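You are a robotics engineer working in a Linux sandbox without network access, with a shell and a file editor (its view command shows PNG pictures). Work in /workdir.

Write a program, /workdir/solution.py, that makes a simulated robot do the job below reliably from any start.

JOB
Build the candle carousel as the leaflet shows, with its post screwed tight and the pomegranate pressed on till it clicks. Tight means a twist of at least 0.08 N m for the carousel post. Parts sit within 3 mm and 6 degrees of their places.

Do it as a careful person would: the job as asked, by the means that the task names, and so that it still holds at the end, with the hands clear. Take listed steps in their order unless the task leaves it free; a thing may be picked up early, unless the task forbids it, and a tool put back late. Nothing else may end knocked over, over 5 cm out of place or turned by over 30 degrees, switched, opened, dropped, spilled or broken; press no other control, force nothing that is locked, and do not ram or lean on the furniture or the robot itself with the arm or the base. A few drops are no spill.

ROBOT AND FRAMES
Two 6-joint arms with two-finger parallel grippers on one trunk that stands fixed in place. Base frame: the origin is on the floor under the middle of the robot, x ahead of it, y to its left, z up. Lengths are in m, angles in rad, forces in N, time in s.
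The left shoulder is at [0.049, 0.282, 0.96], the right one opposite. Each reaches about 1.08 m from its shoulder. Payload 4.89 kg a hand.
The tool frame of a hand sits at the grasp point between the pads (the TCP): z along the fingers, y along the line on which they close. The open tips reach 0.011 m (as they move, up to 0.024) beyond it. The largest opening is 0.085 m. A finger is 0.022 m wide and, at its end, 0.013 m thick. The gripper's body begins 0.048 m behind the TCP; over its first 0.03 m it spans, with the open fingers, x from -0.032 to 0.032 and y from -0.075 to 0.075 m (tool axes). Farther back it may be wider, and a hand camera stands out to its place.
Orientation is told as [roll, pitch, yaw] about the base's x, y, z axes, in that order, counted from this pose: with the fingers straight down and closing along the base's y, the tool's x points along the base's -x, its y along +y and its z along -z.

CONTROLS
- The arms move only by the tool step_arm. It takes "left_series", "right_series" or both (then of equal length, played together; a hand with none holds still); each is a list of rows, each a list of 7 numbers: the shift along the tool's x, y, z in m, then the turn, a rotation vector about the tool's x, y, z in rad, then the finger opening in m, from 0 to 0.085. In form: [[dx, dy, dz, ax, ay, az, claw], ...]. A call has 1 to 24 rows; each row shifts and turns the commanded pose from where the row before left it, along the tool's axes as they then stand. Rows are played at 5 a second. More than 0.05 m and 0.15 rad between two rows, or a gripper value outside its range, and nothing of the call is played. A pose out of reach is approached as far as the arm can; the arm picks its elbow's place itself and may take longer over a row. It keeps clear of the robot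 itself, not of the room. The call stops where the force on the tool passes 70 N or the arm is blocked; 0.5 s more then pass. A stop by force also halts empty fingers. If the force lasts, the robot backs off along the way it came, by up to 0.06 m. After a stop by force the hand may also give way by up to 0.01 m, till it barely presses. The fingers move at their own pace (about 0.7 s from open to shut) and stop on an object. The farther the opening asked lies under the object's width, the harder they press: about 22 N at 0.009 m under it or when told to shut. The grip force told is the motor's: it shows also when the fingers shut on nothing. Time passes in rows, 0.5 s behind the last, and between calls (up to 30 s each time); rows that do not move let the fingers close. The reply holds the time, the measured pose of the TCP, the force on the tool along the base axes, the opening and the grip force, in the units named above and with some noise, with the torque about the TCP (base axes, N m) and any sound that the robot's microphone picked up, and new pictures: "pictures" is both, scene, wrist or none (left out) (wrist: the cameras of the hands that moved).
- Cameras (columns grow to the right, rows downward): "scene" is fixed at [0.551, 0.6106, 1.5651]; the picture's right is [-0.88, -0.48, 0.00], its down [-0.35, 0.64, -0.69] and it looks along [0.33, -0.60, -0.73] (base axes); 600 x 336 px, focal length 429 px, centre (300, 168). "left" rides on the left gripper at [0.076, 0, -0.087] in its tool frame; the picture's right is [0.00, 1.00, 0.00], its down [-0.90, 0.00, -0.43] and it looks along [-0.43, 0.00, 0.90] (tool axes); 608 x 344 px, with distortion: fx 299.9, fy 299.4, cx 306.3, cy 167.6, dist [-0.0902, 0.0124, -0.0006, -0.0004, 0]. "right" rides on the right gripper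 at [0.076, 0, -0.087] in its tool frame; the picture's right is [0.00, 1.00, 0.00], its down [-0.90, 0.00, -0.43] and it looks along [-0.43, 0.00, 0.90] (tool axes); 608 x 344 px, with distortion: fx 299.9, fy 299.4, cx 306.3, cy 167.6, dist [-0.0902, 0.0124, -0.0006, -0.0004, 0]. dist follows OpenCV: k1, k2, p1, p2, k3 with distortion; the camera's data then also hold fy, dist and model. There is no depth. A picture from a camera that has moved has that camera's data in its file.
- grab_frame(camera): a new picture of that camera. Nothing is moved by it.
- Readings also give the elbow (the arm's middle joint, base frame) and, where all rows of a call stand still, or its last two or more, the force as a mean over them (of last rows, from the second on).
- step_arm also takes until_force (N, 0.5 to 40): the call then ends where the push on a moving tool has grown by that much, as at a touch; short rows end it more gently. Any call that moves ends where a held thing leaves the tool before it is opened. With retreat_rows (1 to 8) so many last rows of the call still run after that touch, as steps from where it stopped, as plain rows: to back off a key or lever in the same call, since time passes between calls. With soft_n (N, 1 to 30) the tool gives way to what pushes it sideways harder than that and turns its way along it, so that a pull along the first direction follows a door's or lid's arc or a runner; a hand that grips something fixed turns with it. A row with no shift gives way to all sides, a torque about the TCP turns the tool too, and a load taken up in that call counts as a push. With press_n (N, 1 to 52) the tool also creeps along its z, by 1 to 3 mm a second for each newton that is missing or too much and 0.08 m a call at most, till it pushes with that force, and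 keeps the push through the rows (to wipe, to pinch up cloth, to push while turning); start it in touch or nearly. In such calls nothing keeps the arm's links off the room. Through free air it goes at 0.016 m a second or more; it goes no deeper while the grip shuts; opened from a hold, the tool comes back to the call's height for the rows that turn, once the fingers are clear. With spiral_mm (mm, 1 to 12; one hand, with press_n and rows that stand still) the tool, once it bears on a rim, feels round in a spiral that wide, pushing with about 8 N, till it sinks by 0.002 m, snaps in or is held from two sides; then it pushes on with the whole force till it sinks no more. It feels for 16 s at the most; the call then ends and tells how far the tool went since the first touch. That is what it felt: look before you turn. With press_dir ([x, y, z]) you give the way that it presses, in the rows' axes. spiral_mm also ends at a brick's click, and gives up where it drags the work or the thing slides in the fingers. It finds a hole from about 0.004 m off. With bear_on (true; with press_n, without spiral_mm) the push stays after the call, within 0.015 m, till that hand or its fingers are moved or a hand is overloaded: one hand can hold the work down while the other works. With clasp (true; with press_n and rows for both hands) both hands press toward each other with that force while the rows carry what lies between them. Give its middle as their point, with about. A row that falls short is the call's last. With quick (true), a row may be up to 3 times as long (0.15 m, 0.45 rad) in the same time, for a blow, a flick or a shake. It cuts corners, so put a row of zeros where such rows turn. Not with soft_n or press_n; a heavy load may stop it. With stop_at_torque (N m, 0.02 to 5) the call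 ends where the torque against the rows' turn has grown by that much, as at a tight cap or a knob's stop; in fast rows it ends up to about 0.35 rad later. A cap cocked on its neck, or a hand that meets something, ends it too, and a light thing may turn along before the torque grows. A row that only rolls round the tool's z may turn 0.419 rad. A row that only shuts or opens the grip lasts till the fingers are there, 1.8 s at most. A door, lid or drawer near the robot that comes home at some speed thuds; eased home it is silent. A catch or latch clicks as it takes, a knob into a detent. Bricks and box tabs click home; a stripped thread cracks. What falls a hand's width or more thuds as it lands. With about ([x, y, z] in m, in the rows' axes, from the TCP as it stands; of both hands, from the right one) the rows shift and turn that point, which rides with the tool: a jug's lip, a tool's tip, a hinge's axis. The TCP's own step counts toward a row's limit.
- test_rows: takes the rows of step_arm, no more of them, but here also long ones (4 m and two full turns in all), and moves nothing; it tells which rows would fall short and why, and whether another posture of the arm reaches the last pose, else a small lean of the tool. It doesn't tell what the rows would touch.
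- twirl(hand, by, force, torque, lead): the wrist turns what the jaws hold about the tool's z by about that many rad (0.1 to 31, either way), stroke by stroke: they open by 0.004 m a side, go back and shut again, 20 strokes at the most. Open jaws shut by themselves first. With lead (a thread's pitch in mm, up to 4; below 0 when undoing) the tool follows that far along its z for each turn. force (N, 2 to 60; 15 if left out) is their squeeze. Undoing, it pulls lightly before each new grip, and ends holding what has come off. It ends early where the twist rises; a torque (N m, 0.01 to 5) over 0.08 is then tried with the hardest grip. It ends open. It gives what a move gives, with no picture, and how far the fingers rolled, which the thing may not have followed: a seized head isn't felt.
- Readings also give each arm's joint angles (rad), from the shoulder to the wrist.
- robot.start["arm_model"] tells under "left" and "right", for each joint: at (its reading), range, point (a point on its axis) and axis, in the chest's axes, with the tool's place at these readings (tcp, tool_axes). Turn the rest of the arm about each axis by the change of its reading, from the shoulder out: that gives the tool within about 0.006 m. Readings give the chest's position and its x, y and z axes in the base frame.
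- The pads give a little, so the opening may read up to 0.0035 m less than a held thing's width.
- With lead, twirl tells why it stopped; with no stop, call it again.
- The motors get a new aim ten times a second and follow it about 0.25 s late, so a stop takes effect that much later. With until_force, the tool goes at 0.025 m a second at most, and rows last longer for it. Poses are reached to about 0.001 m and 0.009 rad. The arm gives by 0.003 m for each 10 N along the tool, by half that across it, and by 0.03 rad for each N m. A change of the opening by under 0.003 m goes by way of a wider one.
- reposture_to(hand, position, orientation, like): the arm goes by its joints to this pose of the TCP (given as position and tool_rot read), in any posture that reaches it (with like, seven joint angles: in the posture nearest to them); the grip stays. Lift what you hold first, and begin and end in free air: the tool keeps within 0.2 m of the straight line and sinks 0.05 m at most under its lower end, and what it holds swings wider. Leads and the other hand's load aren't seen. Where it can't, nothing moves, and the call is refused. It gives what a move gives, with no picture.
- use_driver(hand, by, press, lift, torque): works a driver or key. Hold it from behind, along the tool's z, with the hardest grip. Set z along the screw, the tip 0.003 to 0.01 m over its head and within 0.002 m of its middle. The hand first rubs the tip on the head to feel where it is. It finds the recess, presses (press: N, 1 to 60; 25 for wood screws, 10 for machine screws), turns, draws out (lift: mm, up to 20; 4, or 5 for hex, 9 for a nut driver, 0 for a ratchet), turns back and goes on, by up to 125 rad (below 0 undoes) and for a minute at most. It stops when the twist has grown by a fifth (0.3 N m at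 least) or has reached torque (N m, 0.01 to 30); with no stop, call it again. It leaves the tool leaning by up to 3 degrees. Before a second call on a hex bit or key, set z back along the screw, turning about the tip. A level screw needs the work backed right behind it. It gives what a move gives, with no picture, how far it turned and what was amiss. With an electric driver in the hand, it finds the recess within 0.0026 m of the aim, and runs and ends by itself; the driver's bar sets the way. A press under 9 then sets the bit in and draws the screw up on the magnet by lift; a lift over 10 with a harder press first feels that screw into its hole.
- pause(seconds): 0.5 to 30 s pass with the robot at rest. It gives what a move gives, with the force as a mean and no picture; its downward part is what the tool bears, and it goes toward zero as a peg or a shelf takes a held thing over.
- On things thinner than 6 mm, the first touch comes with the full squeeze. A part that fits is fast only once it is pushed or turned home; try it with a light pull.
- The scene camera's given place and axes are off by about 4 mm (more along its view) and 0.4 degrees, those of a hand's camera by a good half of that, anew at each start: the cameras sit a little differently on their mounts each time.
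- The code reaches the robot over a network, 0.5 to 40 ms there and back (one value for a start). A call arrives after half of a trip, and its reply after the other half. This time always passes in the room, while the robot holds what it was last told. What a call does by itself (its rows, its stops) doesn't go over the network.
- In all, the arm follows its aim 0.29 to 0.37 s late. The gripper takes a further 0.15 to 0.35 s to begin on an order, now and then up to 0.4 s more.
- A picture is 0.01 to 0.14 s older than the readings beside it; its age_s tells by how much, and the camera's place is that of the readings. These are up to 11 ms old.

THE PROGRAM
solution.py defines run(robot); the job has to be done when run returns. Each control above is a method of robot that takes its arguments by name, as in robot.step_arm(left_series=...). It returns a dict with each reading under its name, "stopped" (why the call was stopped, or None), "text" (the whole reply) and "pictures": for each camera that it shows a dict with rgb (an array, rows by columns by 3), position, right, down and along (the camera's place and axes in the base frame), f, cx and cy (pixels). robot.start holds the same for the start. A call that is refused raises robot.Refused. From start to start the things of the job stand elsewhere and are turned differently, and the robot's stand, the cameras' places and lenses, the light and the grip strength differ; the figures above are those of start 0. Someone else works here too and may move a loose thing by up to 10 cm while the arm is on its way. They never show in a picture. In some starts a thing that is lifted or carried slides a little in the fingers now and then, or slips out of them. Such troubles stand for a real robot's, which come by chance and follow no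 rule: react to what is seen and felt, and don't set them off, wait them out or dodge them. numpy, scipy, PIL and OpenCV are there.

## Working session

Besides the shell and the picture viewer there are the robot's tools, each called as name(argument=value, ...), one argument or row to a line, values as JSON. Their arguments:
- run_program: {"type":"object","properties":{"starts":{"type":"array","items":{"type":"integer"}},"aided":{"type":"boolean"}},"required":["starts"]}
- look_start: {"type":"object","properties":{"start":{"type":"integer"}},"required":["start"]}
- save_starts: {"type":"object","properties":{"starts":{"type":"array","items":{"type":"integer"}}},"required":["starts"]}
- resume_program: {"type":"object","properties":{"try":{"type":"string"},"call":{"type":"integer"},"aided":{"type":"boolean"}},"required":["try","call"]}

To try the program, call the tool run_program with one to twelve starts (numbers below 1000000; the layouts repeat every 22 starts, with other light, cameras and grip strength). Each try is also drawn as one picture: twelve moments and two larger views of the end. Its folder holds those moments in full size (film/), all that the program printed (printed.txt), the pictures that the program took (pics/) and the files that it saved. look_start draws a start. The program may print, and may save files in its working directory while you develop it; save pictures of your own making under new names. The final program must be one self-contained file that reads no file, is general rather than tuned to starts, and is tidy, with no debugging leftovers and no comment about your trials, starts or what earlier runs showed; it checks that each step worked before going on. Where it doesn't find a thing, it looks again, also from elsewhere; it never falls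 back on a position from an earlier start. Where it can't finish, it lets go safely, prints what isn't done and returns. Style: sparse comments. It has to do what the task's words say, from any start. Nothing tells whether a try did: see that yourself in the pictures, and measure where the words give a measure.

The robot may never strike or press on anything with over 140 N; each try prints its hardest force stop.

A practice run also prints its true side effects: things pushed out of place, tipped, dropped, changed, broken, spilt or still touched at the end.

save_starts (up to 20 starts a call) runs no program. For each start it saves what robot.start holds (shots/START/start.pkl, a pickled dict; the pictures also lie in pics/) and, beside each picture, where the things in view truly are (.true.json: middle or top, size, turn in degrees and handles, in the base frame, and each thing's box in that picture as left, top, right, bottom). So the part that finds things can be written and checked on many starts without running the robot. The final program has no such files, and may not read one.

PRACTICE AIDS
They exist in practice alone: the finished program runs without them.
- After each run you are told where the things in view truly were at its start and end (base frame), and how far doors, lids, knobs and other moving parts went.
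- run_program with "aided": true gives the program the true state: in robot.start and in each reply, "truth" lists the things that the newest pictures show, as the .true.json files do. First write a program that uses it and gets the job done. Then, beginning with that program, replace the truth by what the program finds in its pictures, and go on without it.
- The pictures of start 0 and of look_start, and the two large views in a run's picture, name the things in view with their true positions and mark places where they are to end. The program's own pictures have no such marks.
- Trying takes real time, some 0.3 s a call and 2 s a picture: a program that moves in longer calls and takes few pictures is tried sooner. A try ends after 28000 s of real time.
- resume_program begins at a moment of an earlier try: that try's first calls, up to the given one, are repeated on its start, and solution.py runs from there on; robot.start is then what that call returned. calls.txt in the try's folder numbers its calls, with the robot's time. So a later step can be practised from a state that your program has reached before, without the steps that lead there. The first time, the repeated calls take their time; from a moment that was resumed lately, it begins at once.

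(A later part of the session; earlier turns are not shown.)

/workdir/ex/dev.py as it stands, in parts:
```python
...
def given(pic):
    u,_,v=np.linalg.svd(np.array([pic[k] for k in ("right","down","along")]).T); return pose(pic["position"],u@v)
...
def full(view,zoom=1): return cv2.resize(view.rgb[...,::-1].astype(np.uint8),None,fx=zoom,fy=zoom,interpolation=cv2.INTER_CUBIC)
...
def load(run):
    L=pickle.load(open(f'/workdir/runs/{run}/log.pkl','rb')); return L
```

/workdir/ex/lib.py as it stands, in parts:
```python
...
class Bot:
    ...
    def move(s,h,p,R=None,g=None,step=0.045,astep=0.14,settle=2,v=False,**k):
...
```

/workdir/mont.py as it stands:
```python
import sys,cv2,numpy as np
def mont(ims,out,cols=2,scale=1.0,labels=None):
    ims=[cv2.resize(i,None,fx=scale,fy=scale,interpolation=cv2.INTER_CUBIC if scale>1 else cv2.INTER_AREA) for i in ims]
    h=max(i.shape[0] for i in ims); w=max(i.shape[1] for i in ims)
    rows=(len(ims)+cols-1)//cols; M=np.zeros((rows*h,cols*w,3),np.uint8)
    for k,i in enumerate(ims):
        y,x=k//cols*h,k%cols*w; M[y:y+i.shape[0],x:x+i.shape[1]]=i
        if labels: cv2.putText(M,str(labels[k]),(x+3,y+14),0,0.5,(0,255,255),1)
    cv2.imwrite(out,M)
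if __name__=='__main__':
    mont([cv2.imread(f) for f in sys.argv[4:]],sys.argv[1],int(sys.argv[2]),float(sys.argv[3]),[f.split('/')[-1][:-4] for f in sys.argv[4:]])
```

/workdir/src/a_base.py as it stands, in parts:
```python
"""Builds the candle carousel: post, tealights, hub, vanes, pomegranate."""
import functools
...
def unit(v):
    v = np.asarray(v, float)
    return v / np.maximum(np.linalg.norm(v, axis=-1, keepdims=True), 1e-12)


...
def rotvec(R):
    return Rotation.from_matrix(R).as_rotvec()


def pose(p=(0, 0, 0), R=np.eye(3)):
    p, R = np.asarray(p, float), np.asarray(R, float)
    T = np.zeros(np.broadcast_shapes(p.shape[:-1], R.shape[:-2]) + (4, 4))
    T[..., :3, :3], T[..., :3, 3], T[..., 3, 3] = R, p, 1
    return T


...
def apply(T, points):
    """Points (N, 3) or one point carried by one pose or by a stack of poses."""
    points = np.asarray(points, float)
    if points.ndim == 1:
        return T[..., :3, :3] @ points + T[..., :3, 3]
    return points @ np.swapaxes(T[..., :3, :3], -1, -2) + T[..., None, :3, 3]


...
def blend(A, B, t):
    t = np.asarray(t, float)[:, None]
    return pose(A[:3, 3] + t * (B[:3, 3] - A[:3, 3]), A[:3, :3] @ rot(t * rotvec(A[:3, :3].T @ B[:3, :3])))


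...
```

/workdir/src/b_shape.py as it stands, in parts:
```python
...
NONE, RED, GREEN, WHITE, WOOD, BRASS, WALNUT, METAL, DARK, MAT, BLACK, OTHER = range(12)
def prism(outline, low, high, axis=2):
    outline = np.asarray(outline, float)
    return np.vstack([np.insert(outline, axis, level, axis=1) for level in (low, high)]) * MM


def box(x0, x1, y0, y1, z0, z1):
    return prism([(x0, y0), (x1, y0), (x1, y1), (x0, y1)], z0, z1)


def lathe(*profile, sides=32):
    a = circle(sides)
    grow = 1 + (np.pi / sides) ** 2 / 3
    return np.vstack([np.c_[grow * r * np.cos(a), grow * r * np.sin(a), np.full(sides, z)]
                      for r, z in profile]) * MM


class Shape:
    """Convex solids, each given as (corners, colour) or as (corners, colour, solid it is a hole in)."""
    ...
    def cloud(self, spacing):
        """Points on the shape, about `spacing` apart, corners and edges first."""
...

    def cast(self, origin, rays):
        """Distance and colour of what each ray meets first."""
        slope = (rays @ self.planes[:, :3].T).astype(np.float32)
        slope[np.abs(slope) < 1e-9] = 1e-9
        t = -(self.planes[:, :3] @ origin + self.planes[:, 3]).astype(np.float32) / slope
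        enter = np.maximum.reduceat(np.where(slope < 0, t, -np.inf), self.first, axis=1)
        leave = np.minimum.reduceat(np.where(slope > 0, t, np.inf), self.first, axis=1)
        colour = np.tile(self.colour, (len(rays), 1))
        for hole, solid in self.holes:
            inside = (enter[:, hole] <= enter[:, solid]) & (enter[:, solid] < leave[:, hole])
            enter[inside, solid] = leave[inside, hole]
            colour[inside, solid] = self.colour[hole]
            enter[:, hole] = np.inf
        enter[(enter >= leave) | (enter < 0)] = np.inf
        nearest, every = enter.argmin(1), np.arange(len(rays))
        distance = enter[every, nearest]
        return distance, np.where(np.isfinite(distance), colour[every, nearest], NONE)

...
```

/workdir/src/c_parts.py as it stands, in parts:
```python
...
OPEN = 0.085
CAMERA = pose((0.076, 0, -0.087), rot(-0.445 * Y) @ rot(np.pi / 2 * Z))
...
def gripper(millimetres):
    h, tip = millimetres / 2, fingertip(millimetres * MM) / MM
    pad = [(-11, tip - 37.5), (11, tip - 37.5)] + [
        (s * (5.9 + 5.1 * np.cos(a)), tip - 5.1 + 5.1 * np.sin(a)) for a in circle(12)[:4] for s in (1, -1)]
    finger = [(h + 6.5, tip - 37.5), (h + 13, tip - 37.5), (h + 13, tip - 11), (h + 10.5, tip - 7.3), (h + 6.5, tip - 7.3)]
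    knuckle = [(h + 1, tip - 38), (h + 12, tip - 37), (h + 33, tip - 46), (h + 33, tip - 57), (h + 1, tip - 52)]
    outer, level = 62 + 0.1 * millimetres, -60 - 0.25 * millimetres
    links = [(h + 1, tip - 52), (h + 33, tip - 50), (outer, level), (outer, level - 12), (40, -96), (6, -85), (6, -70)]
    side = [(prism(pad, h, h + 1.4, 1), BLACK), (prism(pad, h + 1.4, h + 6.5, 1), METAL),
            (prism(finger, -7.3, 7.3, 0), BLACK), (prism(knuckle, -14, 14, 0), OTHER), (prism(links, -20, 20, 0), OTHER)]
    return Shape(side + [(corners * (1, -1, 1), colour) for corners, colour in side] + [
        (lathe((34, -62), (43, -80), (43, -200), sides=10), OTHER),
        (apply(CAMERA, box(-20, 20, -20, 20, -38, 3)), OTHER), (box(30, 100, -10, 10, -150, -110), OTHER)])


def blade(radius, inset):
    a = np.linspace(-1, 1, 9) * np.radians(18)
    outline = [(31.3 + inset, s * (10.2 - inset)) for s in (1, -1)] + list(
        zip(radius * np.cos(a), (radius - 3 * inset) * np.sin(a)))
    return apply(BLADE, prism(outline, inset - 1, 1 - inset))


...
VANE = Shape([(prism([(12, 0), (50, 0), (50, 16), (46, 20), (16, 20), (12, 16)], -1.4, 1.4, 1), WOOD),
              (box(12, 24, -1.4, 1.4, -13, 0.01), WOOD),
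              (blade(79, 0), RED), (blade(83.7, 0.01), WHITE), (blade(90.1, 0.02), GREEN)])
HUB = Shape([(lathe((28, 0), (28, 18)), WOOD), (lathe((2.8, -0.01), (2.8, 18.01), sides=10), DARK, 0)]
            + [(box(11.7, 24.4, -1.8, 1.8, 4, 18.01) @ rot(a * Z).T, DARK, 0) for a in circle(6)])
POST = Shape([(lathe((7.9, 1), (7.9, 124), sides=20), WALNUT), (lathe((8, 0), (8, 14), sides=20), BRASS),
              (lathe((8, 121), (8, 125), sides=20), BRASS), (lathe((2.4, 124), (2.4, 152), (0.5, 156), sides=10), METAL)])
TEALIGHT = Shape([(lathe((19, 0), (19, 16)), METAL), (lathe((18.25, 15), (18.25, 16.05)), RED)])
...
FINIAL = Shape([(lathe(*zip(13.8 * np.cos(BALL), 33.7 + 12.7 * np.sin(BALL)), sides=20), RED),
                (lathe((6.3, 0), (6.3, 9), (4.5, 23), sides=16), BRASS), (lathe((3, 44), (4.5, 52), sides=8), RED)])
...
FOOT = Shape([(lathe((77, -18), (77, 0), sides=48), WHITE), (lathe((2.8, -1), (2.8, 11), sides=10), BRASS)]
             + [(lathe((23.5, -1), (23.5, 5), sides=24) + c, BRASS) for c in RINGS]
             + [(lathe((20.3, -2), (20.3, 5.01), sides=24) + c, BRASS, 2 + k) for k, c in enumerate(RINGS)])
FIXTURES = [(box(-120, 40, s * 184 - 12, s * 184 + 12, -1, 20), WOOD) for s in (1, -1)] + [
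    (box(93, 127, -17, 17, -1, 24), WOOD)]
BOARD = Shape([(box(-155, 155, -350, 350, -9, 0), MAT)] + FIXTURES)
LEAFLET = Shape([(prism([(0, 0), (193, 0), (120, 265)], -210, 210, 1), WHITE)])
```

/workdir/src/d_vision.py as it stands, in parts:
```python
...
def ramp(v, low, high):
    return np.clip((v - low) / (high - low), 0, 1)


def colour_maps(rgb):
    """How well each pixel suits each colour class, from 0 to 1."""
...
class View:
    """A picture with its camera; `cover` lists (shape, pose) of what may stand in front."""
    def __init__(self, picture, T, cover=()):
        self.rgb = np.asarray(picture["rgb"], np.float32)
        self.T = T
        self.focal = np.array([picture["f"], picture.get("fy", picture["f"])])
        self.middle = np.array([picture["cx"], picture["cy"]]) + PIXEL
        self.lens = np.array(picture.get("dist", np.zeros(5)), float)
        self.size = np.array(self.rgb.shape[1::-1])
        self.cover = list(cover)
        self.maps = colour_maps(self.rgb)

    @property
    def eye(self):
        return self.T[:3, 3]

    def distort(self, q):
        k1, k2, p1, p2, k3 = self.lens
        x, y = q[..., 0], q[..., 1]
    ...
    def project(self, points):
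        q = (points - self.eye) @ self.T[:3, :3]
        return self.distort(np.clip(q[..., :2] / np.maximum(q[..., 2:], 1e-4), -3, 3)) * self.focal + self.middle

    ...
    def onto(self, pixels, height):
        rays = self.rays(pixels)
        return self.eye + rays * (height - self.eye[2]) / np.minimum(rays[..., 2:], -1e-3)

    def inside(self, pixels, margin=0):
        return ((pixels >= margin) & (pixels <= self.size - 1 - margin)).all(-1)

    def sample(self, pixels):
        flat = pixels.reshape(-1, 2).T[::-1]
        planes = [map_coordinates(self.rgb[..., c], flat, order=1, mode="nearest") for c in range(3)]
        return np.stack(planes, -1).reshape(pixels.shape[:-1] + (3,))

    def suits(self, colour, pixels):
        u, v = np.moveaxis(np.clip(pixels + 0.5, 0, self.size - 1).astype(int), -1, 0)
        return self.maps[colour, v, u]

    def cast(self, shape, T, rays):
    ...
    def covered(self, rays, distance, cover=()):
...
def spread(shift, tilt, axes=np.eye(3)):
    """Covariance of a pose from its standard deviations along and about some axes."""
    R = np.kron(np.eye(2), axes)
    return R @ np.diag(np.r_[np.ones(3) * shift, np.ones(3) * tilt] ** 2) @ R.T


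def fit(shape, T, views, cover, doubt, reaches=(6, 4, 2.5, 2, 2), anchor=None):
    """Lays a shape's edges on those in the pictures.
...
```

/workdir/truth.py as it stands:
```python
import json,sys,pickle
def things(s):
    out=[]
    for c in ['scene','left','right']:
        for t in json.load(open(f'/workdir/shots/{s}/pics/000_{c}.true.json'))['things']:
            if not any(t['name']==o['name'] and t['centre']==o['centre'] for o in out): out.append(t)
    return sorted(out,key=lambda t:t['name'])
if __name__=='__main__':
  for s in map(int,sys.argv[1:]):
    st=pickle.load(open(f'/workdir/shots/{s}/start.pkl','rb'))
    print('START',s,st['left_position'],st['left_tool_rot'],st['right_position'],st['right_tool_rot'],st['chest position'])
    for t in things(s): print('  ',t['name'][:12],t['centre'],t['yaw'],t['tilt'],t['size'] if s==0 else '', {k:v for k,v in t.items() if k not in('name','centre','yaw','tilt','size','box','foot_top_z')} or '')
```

View /workdir/v.png

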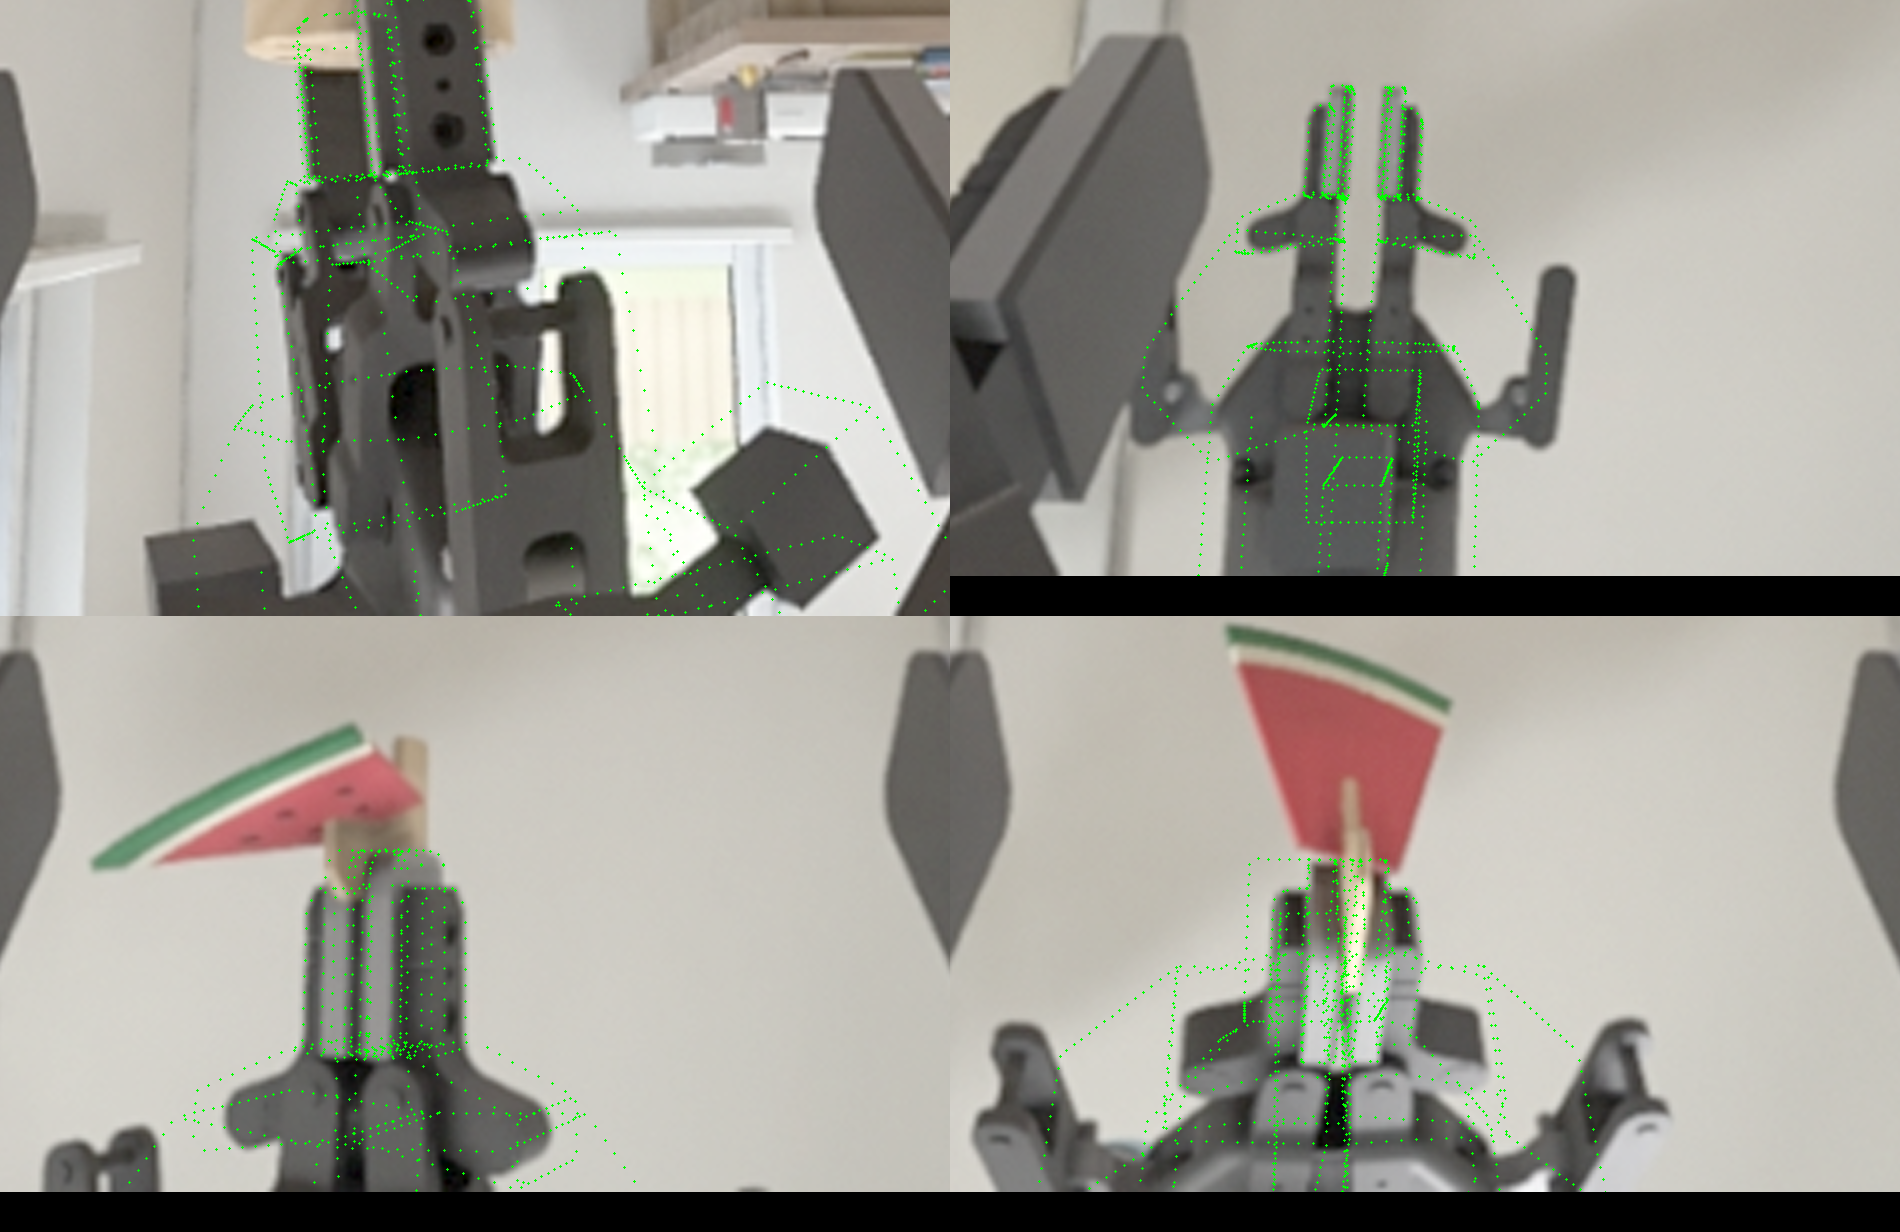

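```bash
cd /workdir; python3 - <<'E'
s=open('src/c_parts.py').read()
a=s.index("    outer, level ="); b=s.index("def blade(")
s=s[:a]+'''    link = [(h + 1, tip - 46), (h + 15, tip - 46), (22, -78), (5, -78)]
    side = [(prism(pad, h, h + 1.4, 1), BLACK), (prism(pad, h + 1.4, h + 6.5, 1), METAL),
            (prism(finger, -7.3, 7.3, 0), BLACK), (prism(knuckle, -14, 14, 0), OTHER), (prism(link, -20, 20, 0), OTHER),
            (box(-15, 15, 58, 76, -98, -33), OTHER), (box(-15, 15, 30, 70, -98, -72), OTHER)]
    return Shape(side + [(corners * (1, -1, 1), colour) for corners, colour in side] + [
        (lathe((32, -62), (43, -80), (43, -200), sides=10), OTHER), (box(-62, -30, -20, 20, -150, -92), OTHER),
        (apply(CAMERA, box(-17, 17, -17, 17, -34, 2)), OTHER), (box(30, 90, -10, 10, -140, -105), OTHER)])


'''+s[b:]
s=s.replace("s * 184 - 12, s * 184 + 12, -1, 20)","s * 182 - 11, s * 182 + 11, -1, 20)").replace("box(-120, 40,","box(-119, 39,").replace("box(93, 127, -17, 17, -1, 24)","box(92, 128, -18, 18, -1, 24)")
s=s.replace("[(box(-155, 155, -350, 350, -9, 0), MAT)]","[(box(-155, 155, -350, 350, -1, 0), MAT)]")
open('src/c_parts.py','w').write(s)
s=open('src/b_shape.py').read()
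s=s.replace('''    def cast(self, origin, rays):''','''    def samples(self, count):
        """Points, normals and colours on the visible faces, equally many of each colour."""
        rng, found = np.random.default_rng(0), []
        for corners, colour, *parent in self.solids:
            if parent and colour != DARK:
                continue
            hull = ConvexHull(corners)
            a, b, c = corners[hull.simplices].transpose(1, 0, 2)
            area = np.linalg.norm(np.cross(b - a, c - a), axis=1)
            face = rng.choice(len(area), int(area.sum() / MM ** 2 / 4), p=area / area.sum())
            points = np.einsum("nk,nkj->nj", rng.dirichlet((1, 1, 1), len(face)), corners[hull.simplices[face]])
            normals = hull.equations[face, :3]
            depth = self.distance(points - 0.003 * MM * normals)
            seen = depth > 0.5 * MM if parent else np.abs(depth + 0.003 * MM) < 0.002 * MM
            found.append(np.c_[points, normals, np.full(len(face), colour)][seen])
        found = rng.permutation(np.vstack(found))
        found = np.vstack([found[found[:, 6] == colour][:count] for colour in set(self.colour)])
        return found[:, :3], found[:, 3:6], found[:, 6].astype(int)

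    def cast(self, origin, rays):''')
open('src/b_shape.py','w').write(s)
E
cat > src/f_arm.py <<'E'
# ---------------------------------------------------------------- arms

UPPER_ARM, FOREARM, OFFSET, WRIST, TOOL = 0.425, 0.392, 0.134, 0.1, 0.242
LINK_RADIUS = 0.058
DOWN = np.diag([-1.0, 1.0, -1.0])


def dot(a, b):
    return (a * b).sum(-1)


def heading(angle):
    return np.stack([np.cos(angle), np.sin(angle), 0 * angle], -1)


class Trouble(Exception):
    """A step didn't go as planned; the text says what was seen or felt."""


class Arm:
    def __init__(self, robot, hand, readings):
        self.robot, self.hand, self.readings = robot, hand, readings
        self.side = 1 if hand == "left" else -1
        chest = pose(readings["chest position"], np.array(readings["chest axes"]).T)
        self.base = apply(chest, readings["arm_model"][hand]["point"][0])
        self.rest = pose(self.base + (0.38, -self.side * OFFSET, 0.12), DOWN)
        self.aim = self.T
        self.claw = OPEN
        self.camera = CAMERA
        self.held = None
        self.heard = ""

    @property
    def T(self):
        R = Rotation.from_euler("xyz", self.readings[self.hand + "_tool_rot"]).as_matrix()
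        return pose(self.readings[self.hand + "_position"], R @ DOWN)

    @property
    def width(self):
        return self.readings[self.hand + "_gripper_width"]

    @property
    def force(self):
        return np.array(self.readings[self.hand + "_contact_force"])

    def joints(self, T):
        """Joint angles for tool poses, and their room to the limits (below 0: out of reach, from 1: ample)."""
        x, z = T[..., :3, 0], T[..., :3, 2]
        wrist = T[..., :3, 3] - TOOL * z - self.base
        swing = np.arctan2(wrist[..., 1], wrist[..., 0]) + self.side * np.arcsin(
            OFFSET / np.maximum(np.hypot(wrist[..., 0], wrist[..., 1]), OFFSET))
        u, v = heading(swing), heading(swing + np.pi / 2)
        a = unit(np.cross(z, v))
        ahead, up = dot(wrist - WRIST * a, u), (wrist - WRIST * a)[..., 2]
        reach = np.hypot(ahead, up)
        elbow = np.arccos(np.clip((reach ** 2 - UPPER_ARM ** 2 - FOREARM ** 2) / (2 * UPPER_ARM * FOREARM), -1, 1))
        shoulder = np.arctan2(ahead, up) - np.arctan2(FOREARM * np.sin(elbow), UPPER_ARM + FOREARM * np.cos(elbow))
        pitch, lean = np.arctan2(-a[..., 2], dot(a, u)), np.arcsin(np.clip(dot(z, v), -1, 1))
        roll = np.arctan2(dot(x, np.cross(z, a)), -dot(x, a))
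        room = np.min([(0.808 - reach) / 0.03, (reach - 0.22) / 0.05, (3.0 - np.abs(roll)) / 0.25,
                       (1.2 - np.abs(lean)) / 0.3, (1.5 - np.abs(pitch)) / 0.3], axis=0)
        return np.stack([swing, shoulder, elbow, pitch, lean, roll], -1), room

    def skeleton(self, q):
        """Tool poses for joint angles, with the centres of balls that fill forearm and wrist."""
        swing, shoulder, elbow, pitch, lean, roll = np.moveaxis(q[..., None], -2, 0)
        u, v = heading(swing[..., 0]), heading(swing[..., 0] + np.pi / 2)
        bend = self.base + UPPER_ARM * (np.sin(shoulder) * u + np.cos(shoulder) * Z)
        end = bend + FOREARM * (np.sin(shoulder + elbow) * u + np.cos(shoulder + elbow) * Z)
        a = np.cos(pitch) * u - np.sin(pitch) * Z
        z = np.cos(lean) * np.cross(v, a) + np.sin(lean) * v
        x = np.sin(roll) * np.cross(z, a) - np.cos(roll) * a
        inner = end - self.side * OFFSET * v
        wrist = inner + WRIST * a
        balls = [*np.linspace(bend, end, 7), (end + inner) / 2, inner, (inner + wrist) / 2, wrist]
        return pose(wrist + TOOL * z, np.stack([x, np.cross(z, x), z], -1)), np.stack(balls, -2)

    def note(self, reply):
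        self.readings.update(reply)
        self.heard += "".join(line for line in reply["text"].splitlines() if line.startswith("heard"))
        return reply

    def play(self, poses, picture=False, **options):
        """Plays one row for each pose; tells why it was stopped, or None."""
        steps = inv(np.array([self.aim, *poses[:-1]])) @ np.array(poses)
        rows = [[*map(float, step[:3, 3]), *map(float, rotvec(step[:3, :3])), float(self.claw)] for step in steps]
        for first in range(0, len(rows), 24):
            if picture and first + 24 >= len(rows):
                options["pictures"] = "wrist"
            reply = self.note(self.robot.step_arm(**{self.hand + "_series": rows[first:first + 24]}, **options))
            if reply["stopped"]:
                self.aim = self.T
                return reply["stopped"]
        self.aim = poses[-1]
        return None

    def line(self, T, step=0.02, start=None):
        start = self.aim if start is None else start
        distance, angle = gap(start, T)
        count = int(max(distance / step, angle / 0.1)) + 1
        return list(blend(start, T, np.arange(1, count + 1) / count))

    def go(self, poses, picture=False, **options):
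        stopped = self.play(poses, picture, **options)
        distance, angle = gap(self.T, self.aim)
        if stopped or distance > 0.008 or angle > 0.05:
            self.aim = self.T
            raise Trouble(f"the {self.hand} hand didn't get there: {stopped or 'it fell short'}")

    def settle(self, T, within, axis=Z, tries=6):
        """Corrects the pose till the tool is on the line through T along `axis`."""
        for _ in range(tries):
            if np.linalg.norm(np.cross(self.T[:3, 3] - T[:3, 3], axis)) < within and gap(self.T, T)[1] < 0.012:
                break
            self.aim = self.T
            if gap(self.T, T)[1] < 0.012:
                T = pose(T[:3, 3], self.T[:3, :3])
            self.go(self.line(T))
        self.aim = self.T

    def feel(self, shift, force, step=0.004):
        """Moves straight by `shift` till the push has grown by `force`; tells whether it touched."""
        stopped = self.play(self.line(pose(shift) @ self.aim, step), until_force=force)
        if stopped and "as much as was asked" not in stopped:
            raise Trouble(stopped)
        return bool(stopped)

    def set_claw(self, width):
        self.claw = float(np.clip(width, 0, OPEN))
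        self.play([self.aim] * 2)

    def view(self):
        """The picture that came with the last move."""
        cover = [(gripper(round(self.width / MM)), self.T)]
        return View(self.readings["pictures"][self.hand], self.T @ self.camera, cover)

    def look(self, poses=()):
        last = poses[-1] if len(poses) else self.aim
        self.go([*poses, last, last], picture=True)
        return self.view()

    def calibrate(self, pictures):
        """Finds the camera's true seat from where its pictures show the open fingers."""
        views = [View(picture, CAMERA) for picture in pictures]
        T, _, share, _ = fit(gripper(85.2), np.eye(4), views, (), spread(0.003, 0.003), (14, 10, 6, 3, 2, 2))
        if share > 0.6:
            self.camera = inv(T) @ CAMERA
        return share > 0.6

E
cat > src/e_find.py <<'E'
# ---------------------------------------------------------------- finding things

DESK_GUESS = 0.739
MAT_SIZE = np.array([0.155, 0.35])
MAT_HEIGHT = 0.009
RNG = np.random.default_rng(1)


class Kind:
    """A sort of part: its shape, the colour or disc by which it is spotted and how it tends to lie."""

    def __init__(self, name, shape, count, key, rests, disc=None):
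        self.name, self.shape, self.count, self.key, self.disc = name, shape, count, key, disc
        self.rests = Rotation.from_euler("xy", rests, degrees=True).as_matrix()
        self.cloud = shape.cloud(3 * MM if shape.radius < 0.1 else 5 * MM)
        self.points, self.normals, self.colours = shape.samples(30)
        self.mark = self.points[self.colours == key].mean(0) if key else None


class Thing:
    def __init__(self, kind, T, doubt=spread(0.003, 0.05)):
        self.kind, self.shape, self.T, self.doubt = kind, kind.shape, T, doubt
        self.seat = None
        self.failures = 0

    @property
    def centre(self):
        return apply(self.T, self.shape.centre)


FOOTS = Kind("foot", FOOT, 1, None, [(0, 0)], (0.077, 0.018))
POSTS = Kind("post", POST, 1, WALNUT, [(0, 0), (0, 90)])
TEALIGHTS = Kind("tealight", TEALIGHT, 4, RED, [(0, 0), (0, 0), (0, 90), (0, 180)], (0.019, 0.016))
HUBS = Kind("hub", HUB, 1, None, [(0, 0), (0, 0), (0, 90), (0, 180)], (0.028, 0.018))
VANES = Kind("vane", VANE, 6, GREEN, [(-25, 12), (-25, 12), (-22, 5), (0, 4)])
FINIALS = Kind("pomegranate", FINIAL, 1, RED, [(0, 0), (0, 77)])
LEAFLETS = Kind("leaflet", LEAFLET, 1, None, [(0, 0)])


def grid(centre, half, step):
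    x, y = (c + np.arange(-h, h, step) for c, h in zip(centre, half))
    return np.stack(np.broadcast_arrays(x[:, None], y, centre[2]), -1)


def peaks(score, count, apart):
    top = score >= cv2.dilate(score, np.ones((apart, apart), np.uint8))
    where = np.argwhere(top)
    return where[np.argsort(-score[top])[:count]]


def blobs(view, colour, area):
    """Rays to the middles of the patches of one colour."""
    mask = ((view.maps[colour] > 0.5) & view.clear).astype(np.uint8)
    _, _, stats, middles = cv2.connectedComponentsWithStats(mask)
    order = [k for k in np.argsort(-stats[:, 4]) if k and stats[k, 4] >= area]
    return view.rays(middles[order]) if order else []


def discs(view, radius, places, step):
    """Rays to the most nearly round outlines of one radius in a level plane."""
    pixels = view.project(places)
    seen = cv2.erode(view.shows(pixels).astype(np.uint8), np.ones((5, 5), np.uint8))
    flat = np.log(view.sample(pixels) + 10)
    slope = np.gradient(flat, axis=0) + 1j * np.gradient(flat, axis=1)
    edge = (slope ** 2).sum(-1)
    edge = edge / (np.abs(edge) + 0.003) * seen
    span = np.arange(-int(radius / step) - 3, int(radius / step) + 4)
    offset = span[:, None] + 1j * span
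    ring = np.exp(-0.5 * (np.abs(offset) - radius / step) ** 2)
    ring = ring / ring.sum() * np.exp(2j * np.angle(offset))
    score = cv2.filter2D(edge.real, -1, ring.real) + cv2.filter2D(edge.imag, -1, ring.imag)
    return [unit(places[i, j] - view.eye) for i, j in peaks(score, 8, 9) if score[i, j] > 0.25]


def colour_score(kind, T, views):
    """How well the pictures show a part's colours at each of a stack of poses."""
    points, normals = apply(T, kind.points), kind.normals @ np.swapaxes(T[:, :3, :3], 1, 2)
    total, weight = 0, 2
    for view in views:
        pixels = view.project(points)
        facing = np.clip(2 * (unit(view.eye - points) * normals).sum(-1), 0, 1) * view.shows(pixels)
        total, weight = total + (facing * view.suits(kind.colours, pixels)).sum(1), weight + facing.sum(1)
    return total / weight


class World:
    def __init__(self):
        self.board = None
        self.things = []

    def all(self, kind):
        return [thing for thing in self.things if thing.kind is kind]

    def cover(self, *without):
        return [(BOARD, self.board)] + [(t.shape, t.T) for t in self.things if t not in without]

    def floor(self, points):
        on_mat = (np.abs(apply(inv(self.board), points)[..., :2]) < MAT_SIZE + 2 * MM).all(-1)
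        return self.board[2, 3] - MAT_HEIGHT * ~on_mat

    def on_desk(self, points):
        x, y, _ = np.moveaxis(apply(inv(self.board), points), -1, 0)
        return (x > -0.21) & (x < 0.41) & (y > -0.62) & (y < 0.45)

    def find_board(self, views):
        step = 0.006
        places = grid((0.8, 0, DESK_GUESS), (0.6, 0.8), step)
        total, count = 0, 1e-3
        for view in views:
            pixels = view.project(places)
            total = total + view.shows(pixels) * (view.suits(MAT, pixels) - view.suits(WOOD, pixels))
            count = count + view.shows(pixels)
        plan, best = total / count, (0, None)
        for yaw in np.radians(np.arange(-88, 90, 2)):
            local = grid((0, 0, 0.002), (0.42, 0.42), step) @ rot(yaw * Z)
            outside = (np.abs(local[..., :2]) - MAT_SIZE).max(-1)
            mask = np.where(outside < 0, 0.3 + 0.7 * (outside > -0.03), -1.0 * (outside < 0.03))
            racks = (np.abs(np.abs(local[..., 1]) - 0.182) < 0.011) & (np.abs(local[..., 0] + 0.04) < 0.08)
            mask[racks] = -2
            score = cv2.filter2D(plan, -1, mask / np.abs(mask).sum(), borderType=cv2.BORDER_CONSTANT)
            if score.max() > best[0]:
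                best = score.max(), pose(places.reshape(-1, 3)[score.argmax()], rot(yaw * Z))
        if best[0] < 0.2:
            return False
        T, _, share, _ = fit(BOARD, best[1], views, (), spread(0.02, (1e-4, 1e-4, 0.05)), (12, 8, 5, 3, 2))
        if share > 0.3:
            self.board = T
        return share > 0.3

    def find_leaflet(self, views):
        face = np.array([(0.45 * h, y, h) for h in (0.008, 0.03, 0.06) for y in np.linspace(-0.2, 0.2, 21)])
        beside = np.array([(-0.01, y, 0) for y in np.linspace(-0.22, 0.22, 21)]
                          + [(x, s * y, 0) for x in (0, 0.01, 0.02) for y in (0.22, 0.23, 0.24) for s in (1, -1)])
        T = self.board @ pose(grid((0.2, 0, -MAT_HEIGHT), (0.06, 0.25), 0.005).reshape(-1, 3))
        score = 0
        for view in views:
            for points, sign in ((face, -1), (beside, 1)):
                pixels = view.project(apply(T, points))
                score = score + (sign * view.shows(pixels) * (view.suits(WOOD, pixels) - 0.5)).sum(1)
        T, _, share, _ = fit(LEAFLET, T[score.argmax()], views, (), spread((0.01, 0.01, 1e-4), (1e-4, 1e-4, 0.04)))
        self.things = [t for t in self.things if t.kind is not LEAFLETS] + [Thing(LEAFLETS, T)]
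        return share > 0.2

    def explained(self, view, ray):
        """Whether a ray meets a thing that is known already."""
        fan = unit(ray + 0.012 * np.array([X, -X, Y, -Y, 0 * X]))
        return view.covered(fan, np.full(5, np.inf), self.cover()[1:]).sum() > 2

    def guess(self, kind, view, ray, views, lifts):
        """Poses in which a part on this ray would show its colours best."""
        count = 700
        R = rot(RNG.uniform(0, 7, (count, 1)) * Z) @ rot(RNG.normal(0, 0.06, (count, 3)))
        R = R @ kind.rests[RNG.integers(len(kind.rests), size=count)]
        if kind is not FOOTS:
            R[:count // 2] = Rotation.random(count // 2, RNG).as_matrix()
        mark = R @ (kind.shape.centre if kind.mark is None else kind.mark)
        if kind.disc:
            mark = R @ kind.shape.centre + R[:, :, 2] * R[:, 2:, 2] * kind.disc[1] / 2 if kind.key is None else mark
        ground = self.floor(view.eye + ray * (self.board[2, 3] + 0.01 - view.eye[2]) / ray[2])
        lowest = (R[:, 2] @ kind.shape.corners[::3].T).min(1)
        height = ground + mark[:, 2] - lowest + RNG.choice(lifts, count)
        T = pose(view.eye + ray * ((height - view.eye[2]) / ray[2])[:, None] - mark, R)
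        start = apply(T, kind.shape.centre)
        score = colour_score(kind, T, views)
        for keep, size in ((20, 1), (10, 0.7), (6, 0.45), (6, 0.3)):
            best = np.repeat(np.argsort(-score)[:keep], 300 // keep)
            T, start = T[best], start[best]
            noise = RNG.normal(0, size, (300, 6)) * (np.arange(300) % (300 // keep) > 0)[:, None]
            centre = apply(T, kind.shape.centre)
            tilt = np.array([0.15, 0.15, 0.15]) if kind is not FOOTS else np.array([0, 0, 0.1])
            T = pose(centre + 3 * MM * noise[:, :3], rot(noise[:, 3:] * tilt)) @ pose(-centre) @ T
            strayed = np.linalg.norm(apply(T, kind.shape.centre) - start, axis=1)
            score = colour_score(kind, T, views) - 0.03 * (strayed / 0.01) ** 2
        return T[score.argmax()], score.max()

    def search(self, kinds, views, lifts=(0, 0, 0, 0.005, 0.012, 0.02), blanks=False):
        """Adds the parts that the pictures show and that aren't known yet, likeliest first."""
        found = []
        for view in views:
            for seed_kind in kinds:
                rays = list(blobs(view, seed_kind.key, 12)) if seed_kind.key else []
                if seed_kind.disc and (blanks or not seed_kind.key):
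                    radius, height = seed_kind.disc
                    step = radius / 14
                    below = view.onto(view.size * (0.5, 0.4), self.board[2, 3] + height - 3 * MM)
                    rays += discs(view, radius, grid(below, (0.3, 0.42), step), step)
                for ray in rays:
                    spot = view.eye + ray * (self.board[2, 3] + 0.01 - view.eye[2]) / min(ray[2], -1e-3)
                    if not self.on_desk(spot) or self.explained(view, ray):
                        continue
                    seeing = [v for v in views if v.inside(v.project(spot), -20)]
                    seeing = sorted(seeing, key=lambda v: np.linalg.norm(v.eye - spot) * (v is not view))[:4]
                    rivals = [k for k in kinds if k.key == seed_kind.key and (k.key or k is seed_kind)]
                    tried = [self.test(k, *self.guess(k, view, ray, seeing, lifts), seeing) for k in rivals]
                    thing = max(tried, key=lambda t: t.merit)
                    if thing.merit > 0.35:
                        self.things.append(thing)
                        found.append(thing)
        return found

    def test(self, kind, T, score, views):
        thing = Thing(kind, T)
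        thing.merit = 0
        if score > 0.4:
            doubt = spread(0.005, 0.15) if kind is not FOOTS else spread((0.005, 0.005, 0.001), (0.001, 0.001, 0.1))
            thing.T, thing.doubt, share, count = fit(kind.shape, T, views, self.cover(), doubt, (5, 4, 3, 2, 2))
            corners = apply(thing.T, kind.shape.corners)
            sunk = (self.floor(corners) - corners[:, 2]).max()
            thing.merit = share * colour_score(kind, thing.T[None], views)[0] * ramp(count, 8, 20) * (sunk < 0.006)
            thing.info = share, score, count, sunk
        return thing

E
python3 - <<'E'
s=open('/workdir/src/d_vision.py').read()
s=s.replace('''        self.maps = colour_maps(self.rgb)
''','''        self.maps = colour_maps(self.rgb)
        self.clear = np.ones(self.rgb.shape[:2], bool)
        if self.cover:
            pixels = np.stack(np.meshgrid(*(np.arange(2, n, 4) for n in self.size)), -1)
            hidden = self.covered(self.rays(pixels.reshape(-1, 2)), np.full(pixels.size // 2, np.inf))
            hidden = cv2.dilate(hidden.reshape(pixels.shape[:2]).astype(np.uint8), np.ones((3, 3), np.uint8))
            self.clear = cv2.resize(hidden, tuple(self.size), interpolation=cv2.INTER_NEAREST) == 0
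''')
s=s.replace('''    def suits(self, colour, pixels):
        u, v = np.moveaxis(np.clip(pixels + 0.5, 0, self.size - 1).astype(int), -1, 0)
        return self.maps[colour, v, u]
''','''    def cell(self, pixels):
        u, v = np.moveaxis(np.clip(pixels + 0.5, 0, self.size - 1).astype(int), -1, 0)
        return v, u

    def shows(self, pixels):
        return self.inside(pixels) & self.clear[self.cell(pixels)]

    def suits(self, colour, pixels):
        return self.maps[(colour, *self.cell(pixels))]
''')
open('/workdir/src/d_vision.py','w').write(s)
s=open('/workdir/src/e_find.py').read()
s=s.replace("self.cloud = shape.cloud(3 * MM if shape.radius < 0.1 else 5 * MM)","self.cloud = shape.cloud(max(3 * MM, shape.radius / 25))")
open('/workdir/src/e_find.py','w').write(s)
E
cat > ex/t.py <<'E'
import time; t0=time.time()
exec(open('/workdir/ex/dev.py').read())
print('load',time.time()-t0,[(k.name,len(k.cloud),np.bincount(k.colours)) for k in (FOOTS,POSTS,TEALIGHTS,HUBS,VANES,FINIALS,LEAFLETS)])
from truth import things
for s in range(24):
    st=pickle.load(open(f'shots/{s}/start.pkl','rb')); t0=time.time()
    A=[Arm(None,h,st) for h in HANDS]; ok=[a.calibrate([st['pictures'][a.hand]]) for a in A]
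    V=[a.view() for a in A]; W=World(); r=W.find_board(V)
    if not r: print(s,'no board'); continue
    sc=View(st['pictures']['scene'],given(st['pictures']['scene']))
    l=W.find_leaflet(V+[sc]); Lf=inv(W.board)@W.things[0].T
    q,room=A[1].joints(A[1].T); T,b=A[1].skeleton(q)
    print(s,ok,W.board[:3,3],np.degrees(rotvec(W.board[:3,:3])[2]).round(1),l,Lf[:3,3],np.degrees(rotvec(Lf[:3,:3])[2]).round(1),round(time.time()-t0,1),abs(T-A[1].T).max()<1e-9, (b[0]-st['right_elbow']))
E
python3 ex/t.py
```

```text
load 5.218318223953247 [('foot', 5703, array([ 0,  0,  0, 30,  0, 30])), ('post', 840, array([ 0,  0,  0,  0,  0, 30, 30, 30])), ('tealight', 457, array([ 0, 30,  0,  0,  0,  0,  0, 30])), ('hub', 1396, array([ 0,  0,  0,  0, 30])), ('vane', 753, array([ 0, 30, 30, 30, 30])), ('pomegranate', 472, array([ 0, 30,  0,  0,  0, 30])), ('leaflet', 3551, array([ 0,  0,  0, 30]))]
0 [np.True_, np.True_] [ 0.836 -0.02   0.737] -0.0 True [ 0.197 -0.009 -0.009] -0.8 3.1 True [-0.002 -0.006  0.001]
1 [np.True_, np.True_] [0.785 0.03  0.738] -0.0 True [ 0.19  -0.003 -0.009] 0.1 3.2 True [-0.    -0.005  0.003]
2 [np.True_, np.True_] [0.785 0.03  0.738] -0.1 True [ 0.183 -0.037 -0.009] -0.4 3.1 True [ 0.001 -0.005 -0.004]
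3 [np.True_, np.True_] [0.785 0.03  0.738] 0.0 True [ 0.197 -0.013 -0.009] 0.3 3.7 True [ 0.002 -0.007  0.002]
4 [np.True_, np.True_] [ 0.786 -0.069  0.738] 0.1 True [ 0.195 -0.016 -0.009] -0.9 2.9 True [ 0.001 -0.008 -0.002]
5 [np.True_, np.True_] [0.786 0.03  0.737] 0.0 True [ 0.198 -0.099 -0.009] 0.2 3.1 True [ 0.001 -0.008 -0.002]
6 [np.True_, np.True_] [0.785 0.03  0.738] 0.0 True [ 0.209 -0.032 -0.009] 0.2 3.0 True [ 0.    -0.007 -0.001]
7 [np.True_, np.True_] [0.785 0.029 0.737] -0.0 True [ 0.203  0.006 -0.009] -0.0 3.2 True [-0.001 -0.01  -0.001]
8 [np.True_, np.True_] [0.785 0.03  0.738] -0.1 True [ 0.205 -0.016 -0.009] -0.1 3.0 True [-0.003 -0.008 -0.001]
9 [np.True_, np.True_] [0.785 0.03  0.738] -0.1 True [ 0.202 -0.051 -0.009] -1.3 3.1 True [ 0.002 -0.006 -0.002]
10 [np.True_, np.True_] [0.785 0.03  0.737] -0.0 True [ 0.2    0.057 -0.009] 0.8 2.9 True [-0.003 -0.008 -0.003]
11 [np.True_, np.True_] [0.785 0.03  0.739] -0.0 True [ 0.183 -0.002 -0.009] -1.2 2.9 True [-0.001 -0.006  0.001]
12 [np.True_, np.True_] [ 0.785 -0.07   0.737] 0.1 True [ 0.186 -0.035 -0.009] -0.3 3.1 True [ 0.    -0.009  0.   ]
13 [np.True_, np.True_] [0.786 0.03  0.738] 0.0 True [ 0.193  0.001 -0.009] -1.3 3.0 True [ 0.001 -0.007 -0.002]
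14 [np.True_, np.True_] [0.786 0.03  0.738] 0.0 True [ 0.193  0.017 -0.009] -1.4 3.1 True [-0.    -0.006  0.001]
15 [np.True_, np.True_] [ 0.835 -0.02   0.738] -0.0 True [ 0.196 -0.033 -0.009] -0.3 2.9 True [-0.   -0.01 -0.  ]
16 [np.True_, np.True_] [ 0.785 -0.07   0.738] -0.0 True [ 0.193  0.004 -0.009] -1.5 2.8 True [-0.    -0.008  0.002]
17 [np.True_, np.True_] [0.786 0.03  0.737] 0.0 True [ 0.19  -0.058 -0.009] -3.3 2.7 True [ 0.    -0.006 -0.001]
18 [np.True_, np.True_] [0.786 0.03  0.737] -0.0 True [ 0.189  0.059 -0.009] -1.3 2.9 True [-0.003 -0.005  0.001]
19 [np.True_, np.True_] [ 0.785 -0.02   0.738] 0.0 True [ 0.194  0.029 -0.009] 0.5 3.0 True [ 0.001 -0.006 -0.002]
20 [np.True_, np.True_] [ 0.785 -0.02   0.738] -0.1 True [ 0.207 -0.054 -0.009] -0.9 2.8 True [ 0.    -0.007 -0.001]
21 [np.True_, np.True_] [ 0.746 -0.06   0.738] 45.0 True [ 0.197  0.023 -0.009] 0.3 2.8 True [ 0.001 -0.008 -0.001]
22 [np.True_, np.True_] [ 0.836 -0.02   0.737] 0.0 True [ 0.198 -0.015 -0.009] -1.0 3.1 True [-0.004 -0.006  0.   ]
23 [np.True_, np.True_] [0.785 0.03  0.738] -0.0 True [ 0.191  0.    -0.009] 0.3 2.8 True [ 0.001 -0.007  0.001]
```

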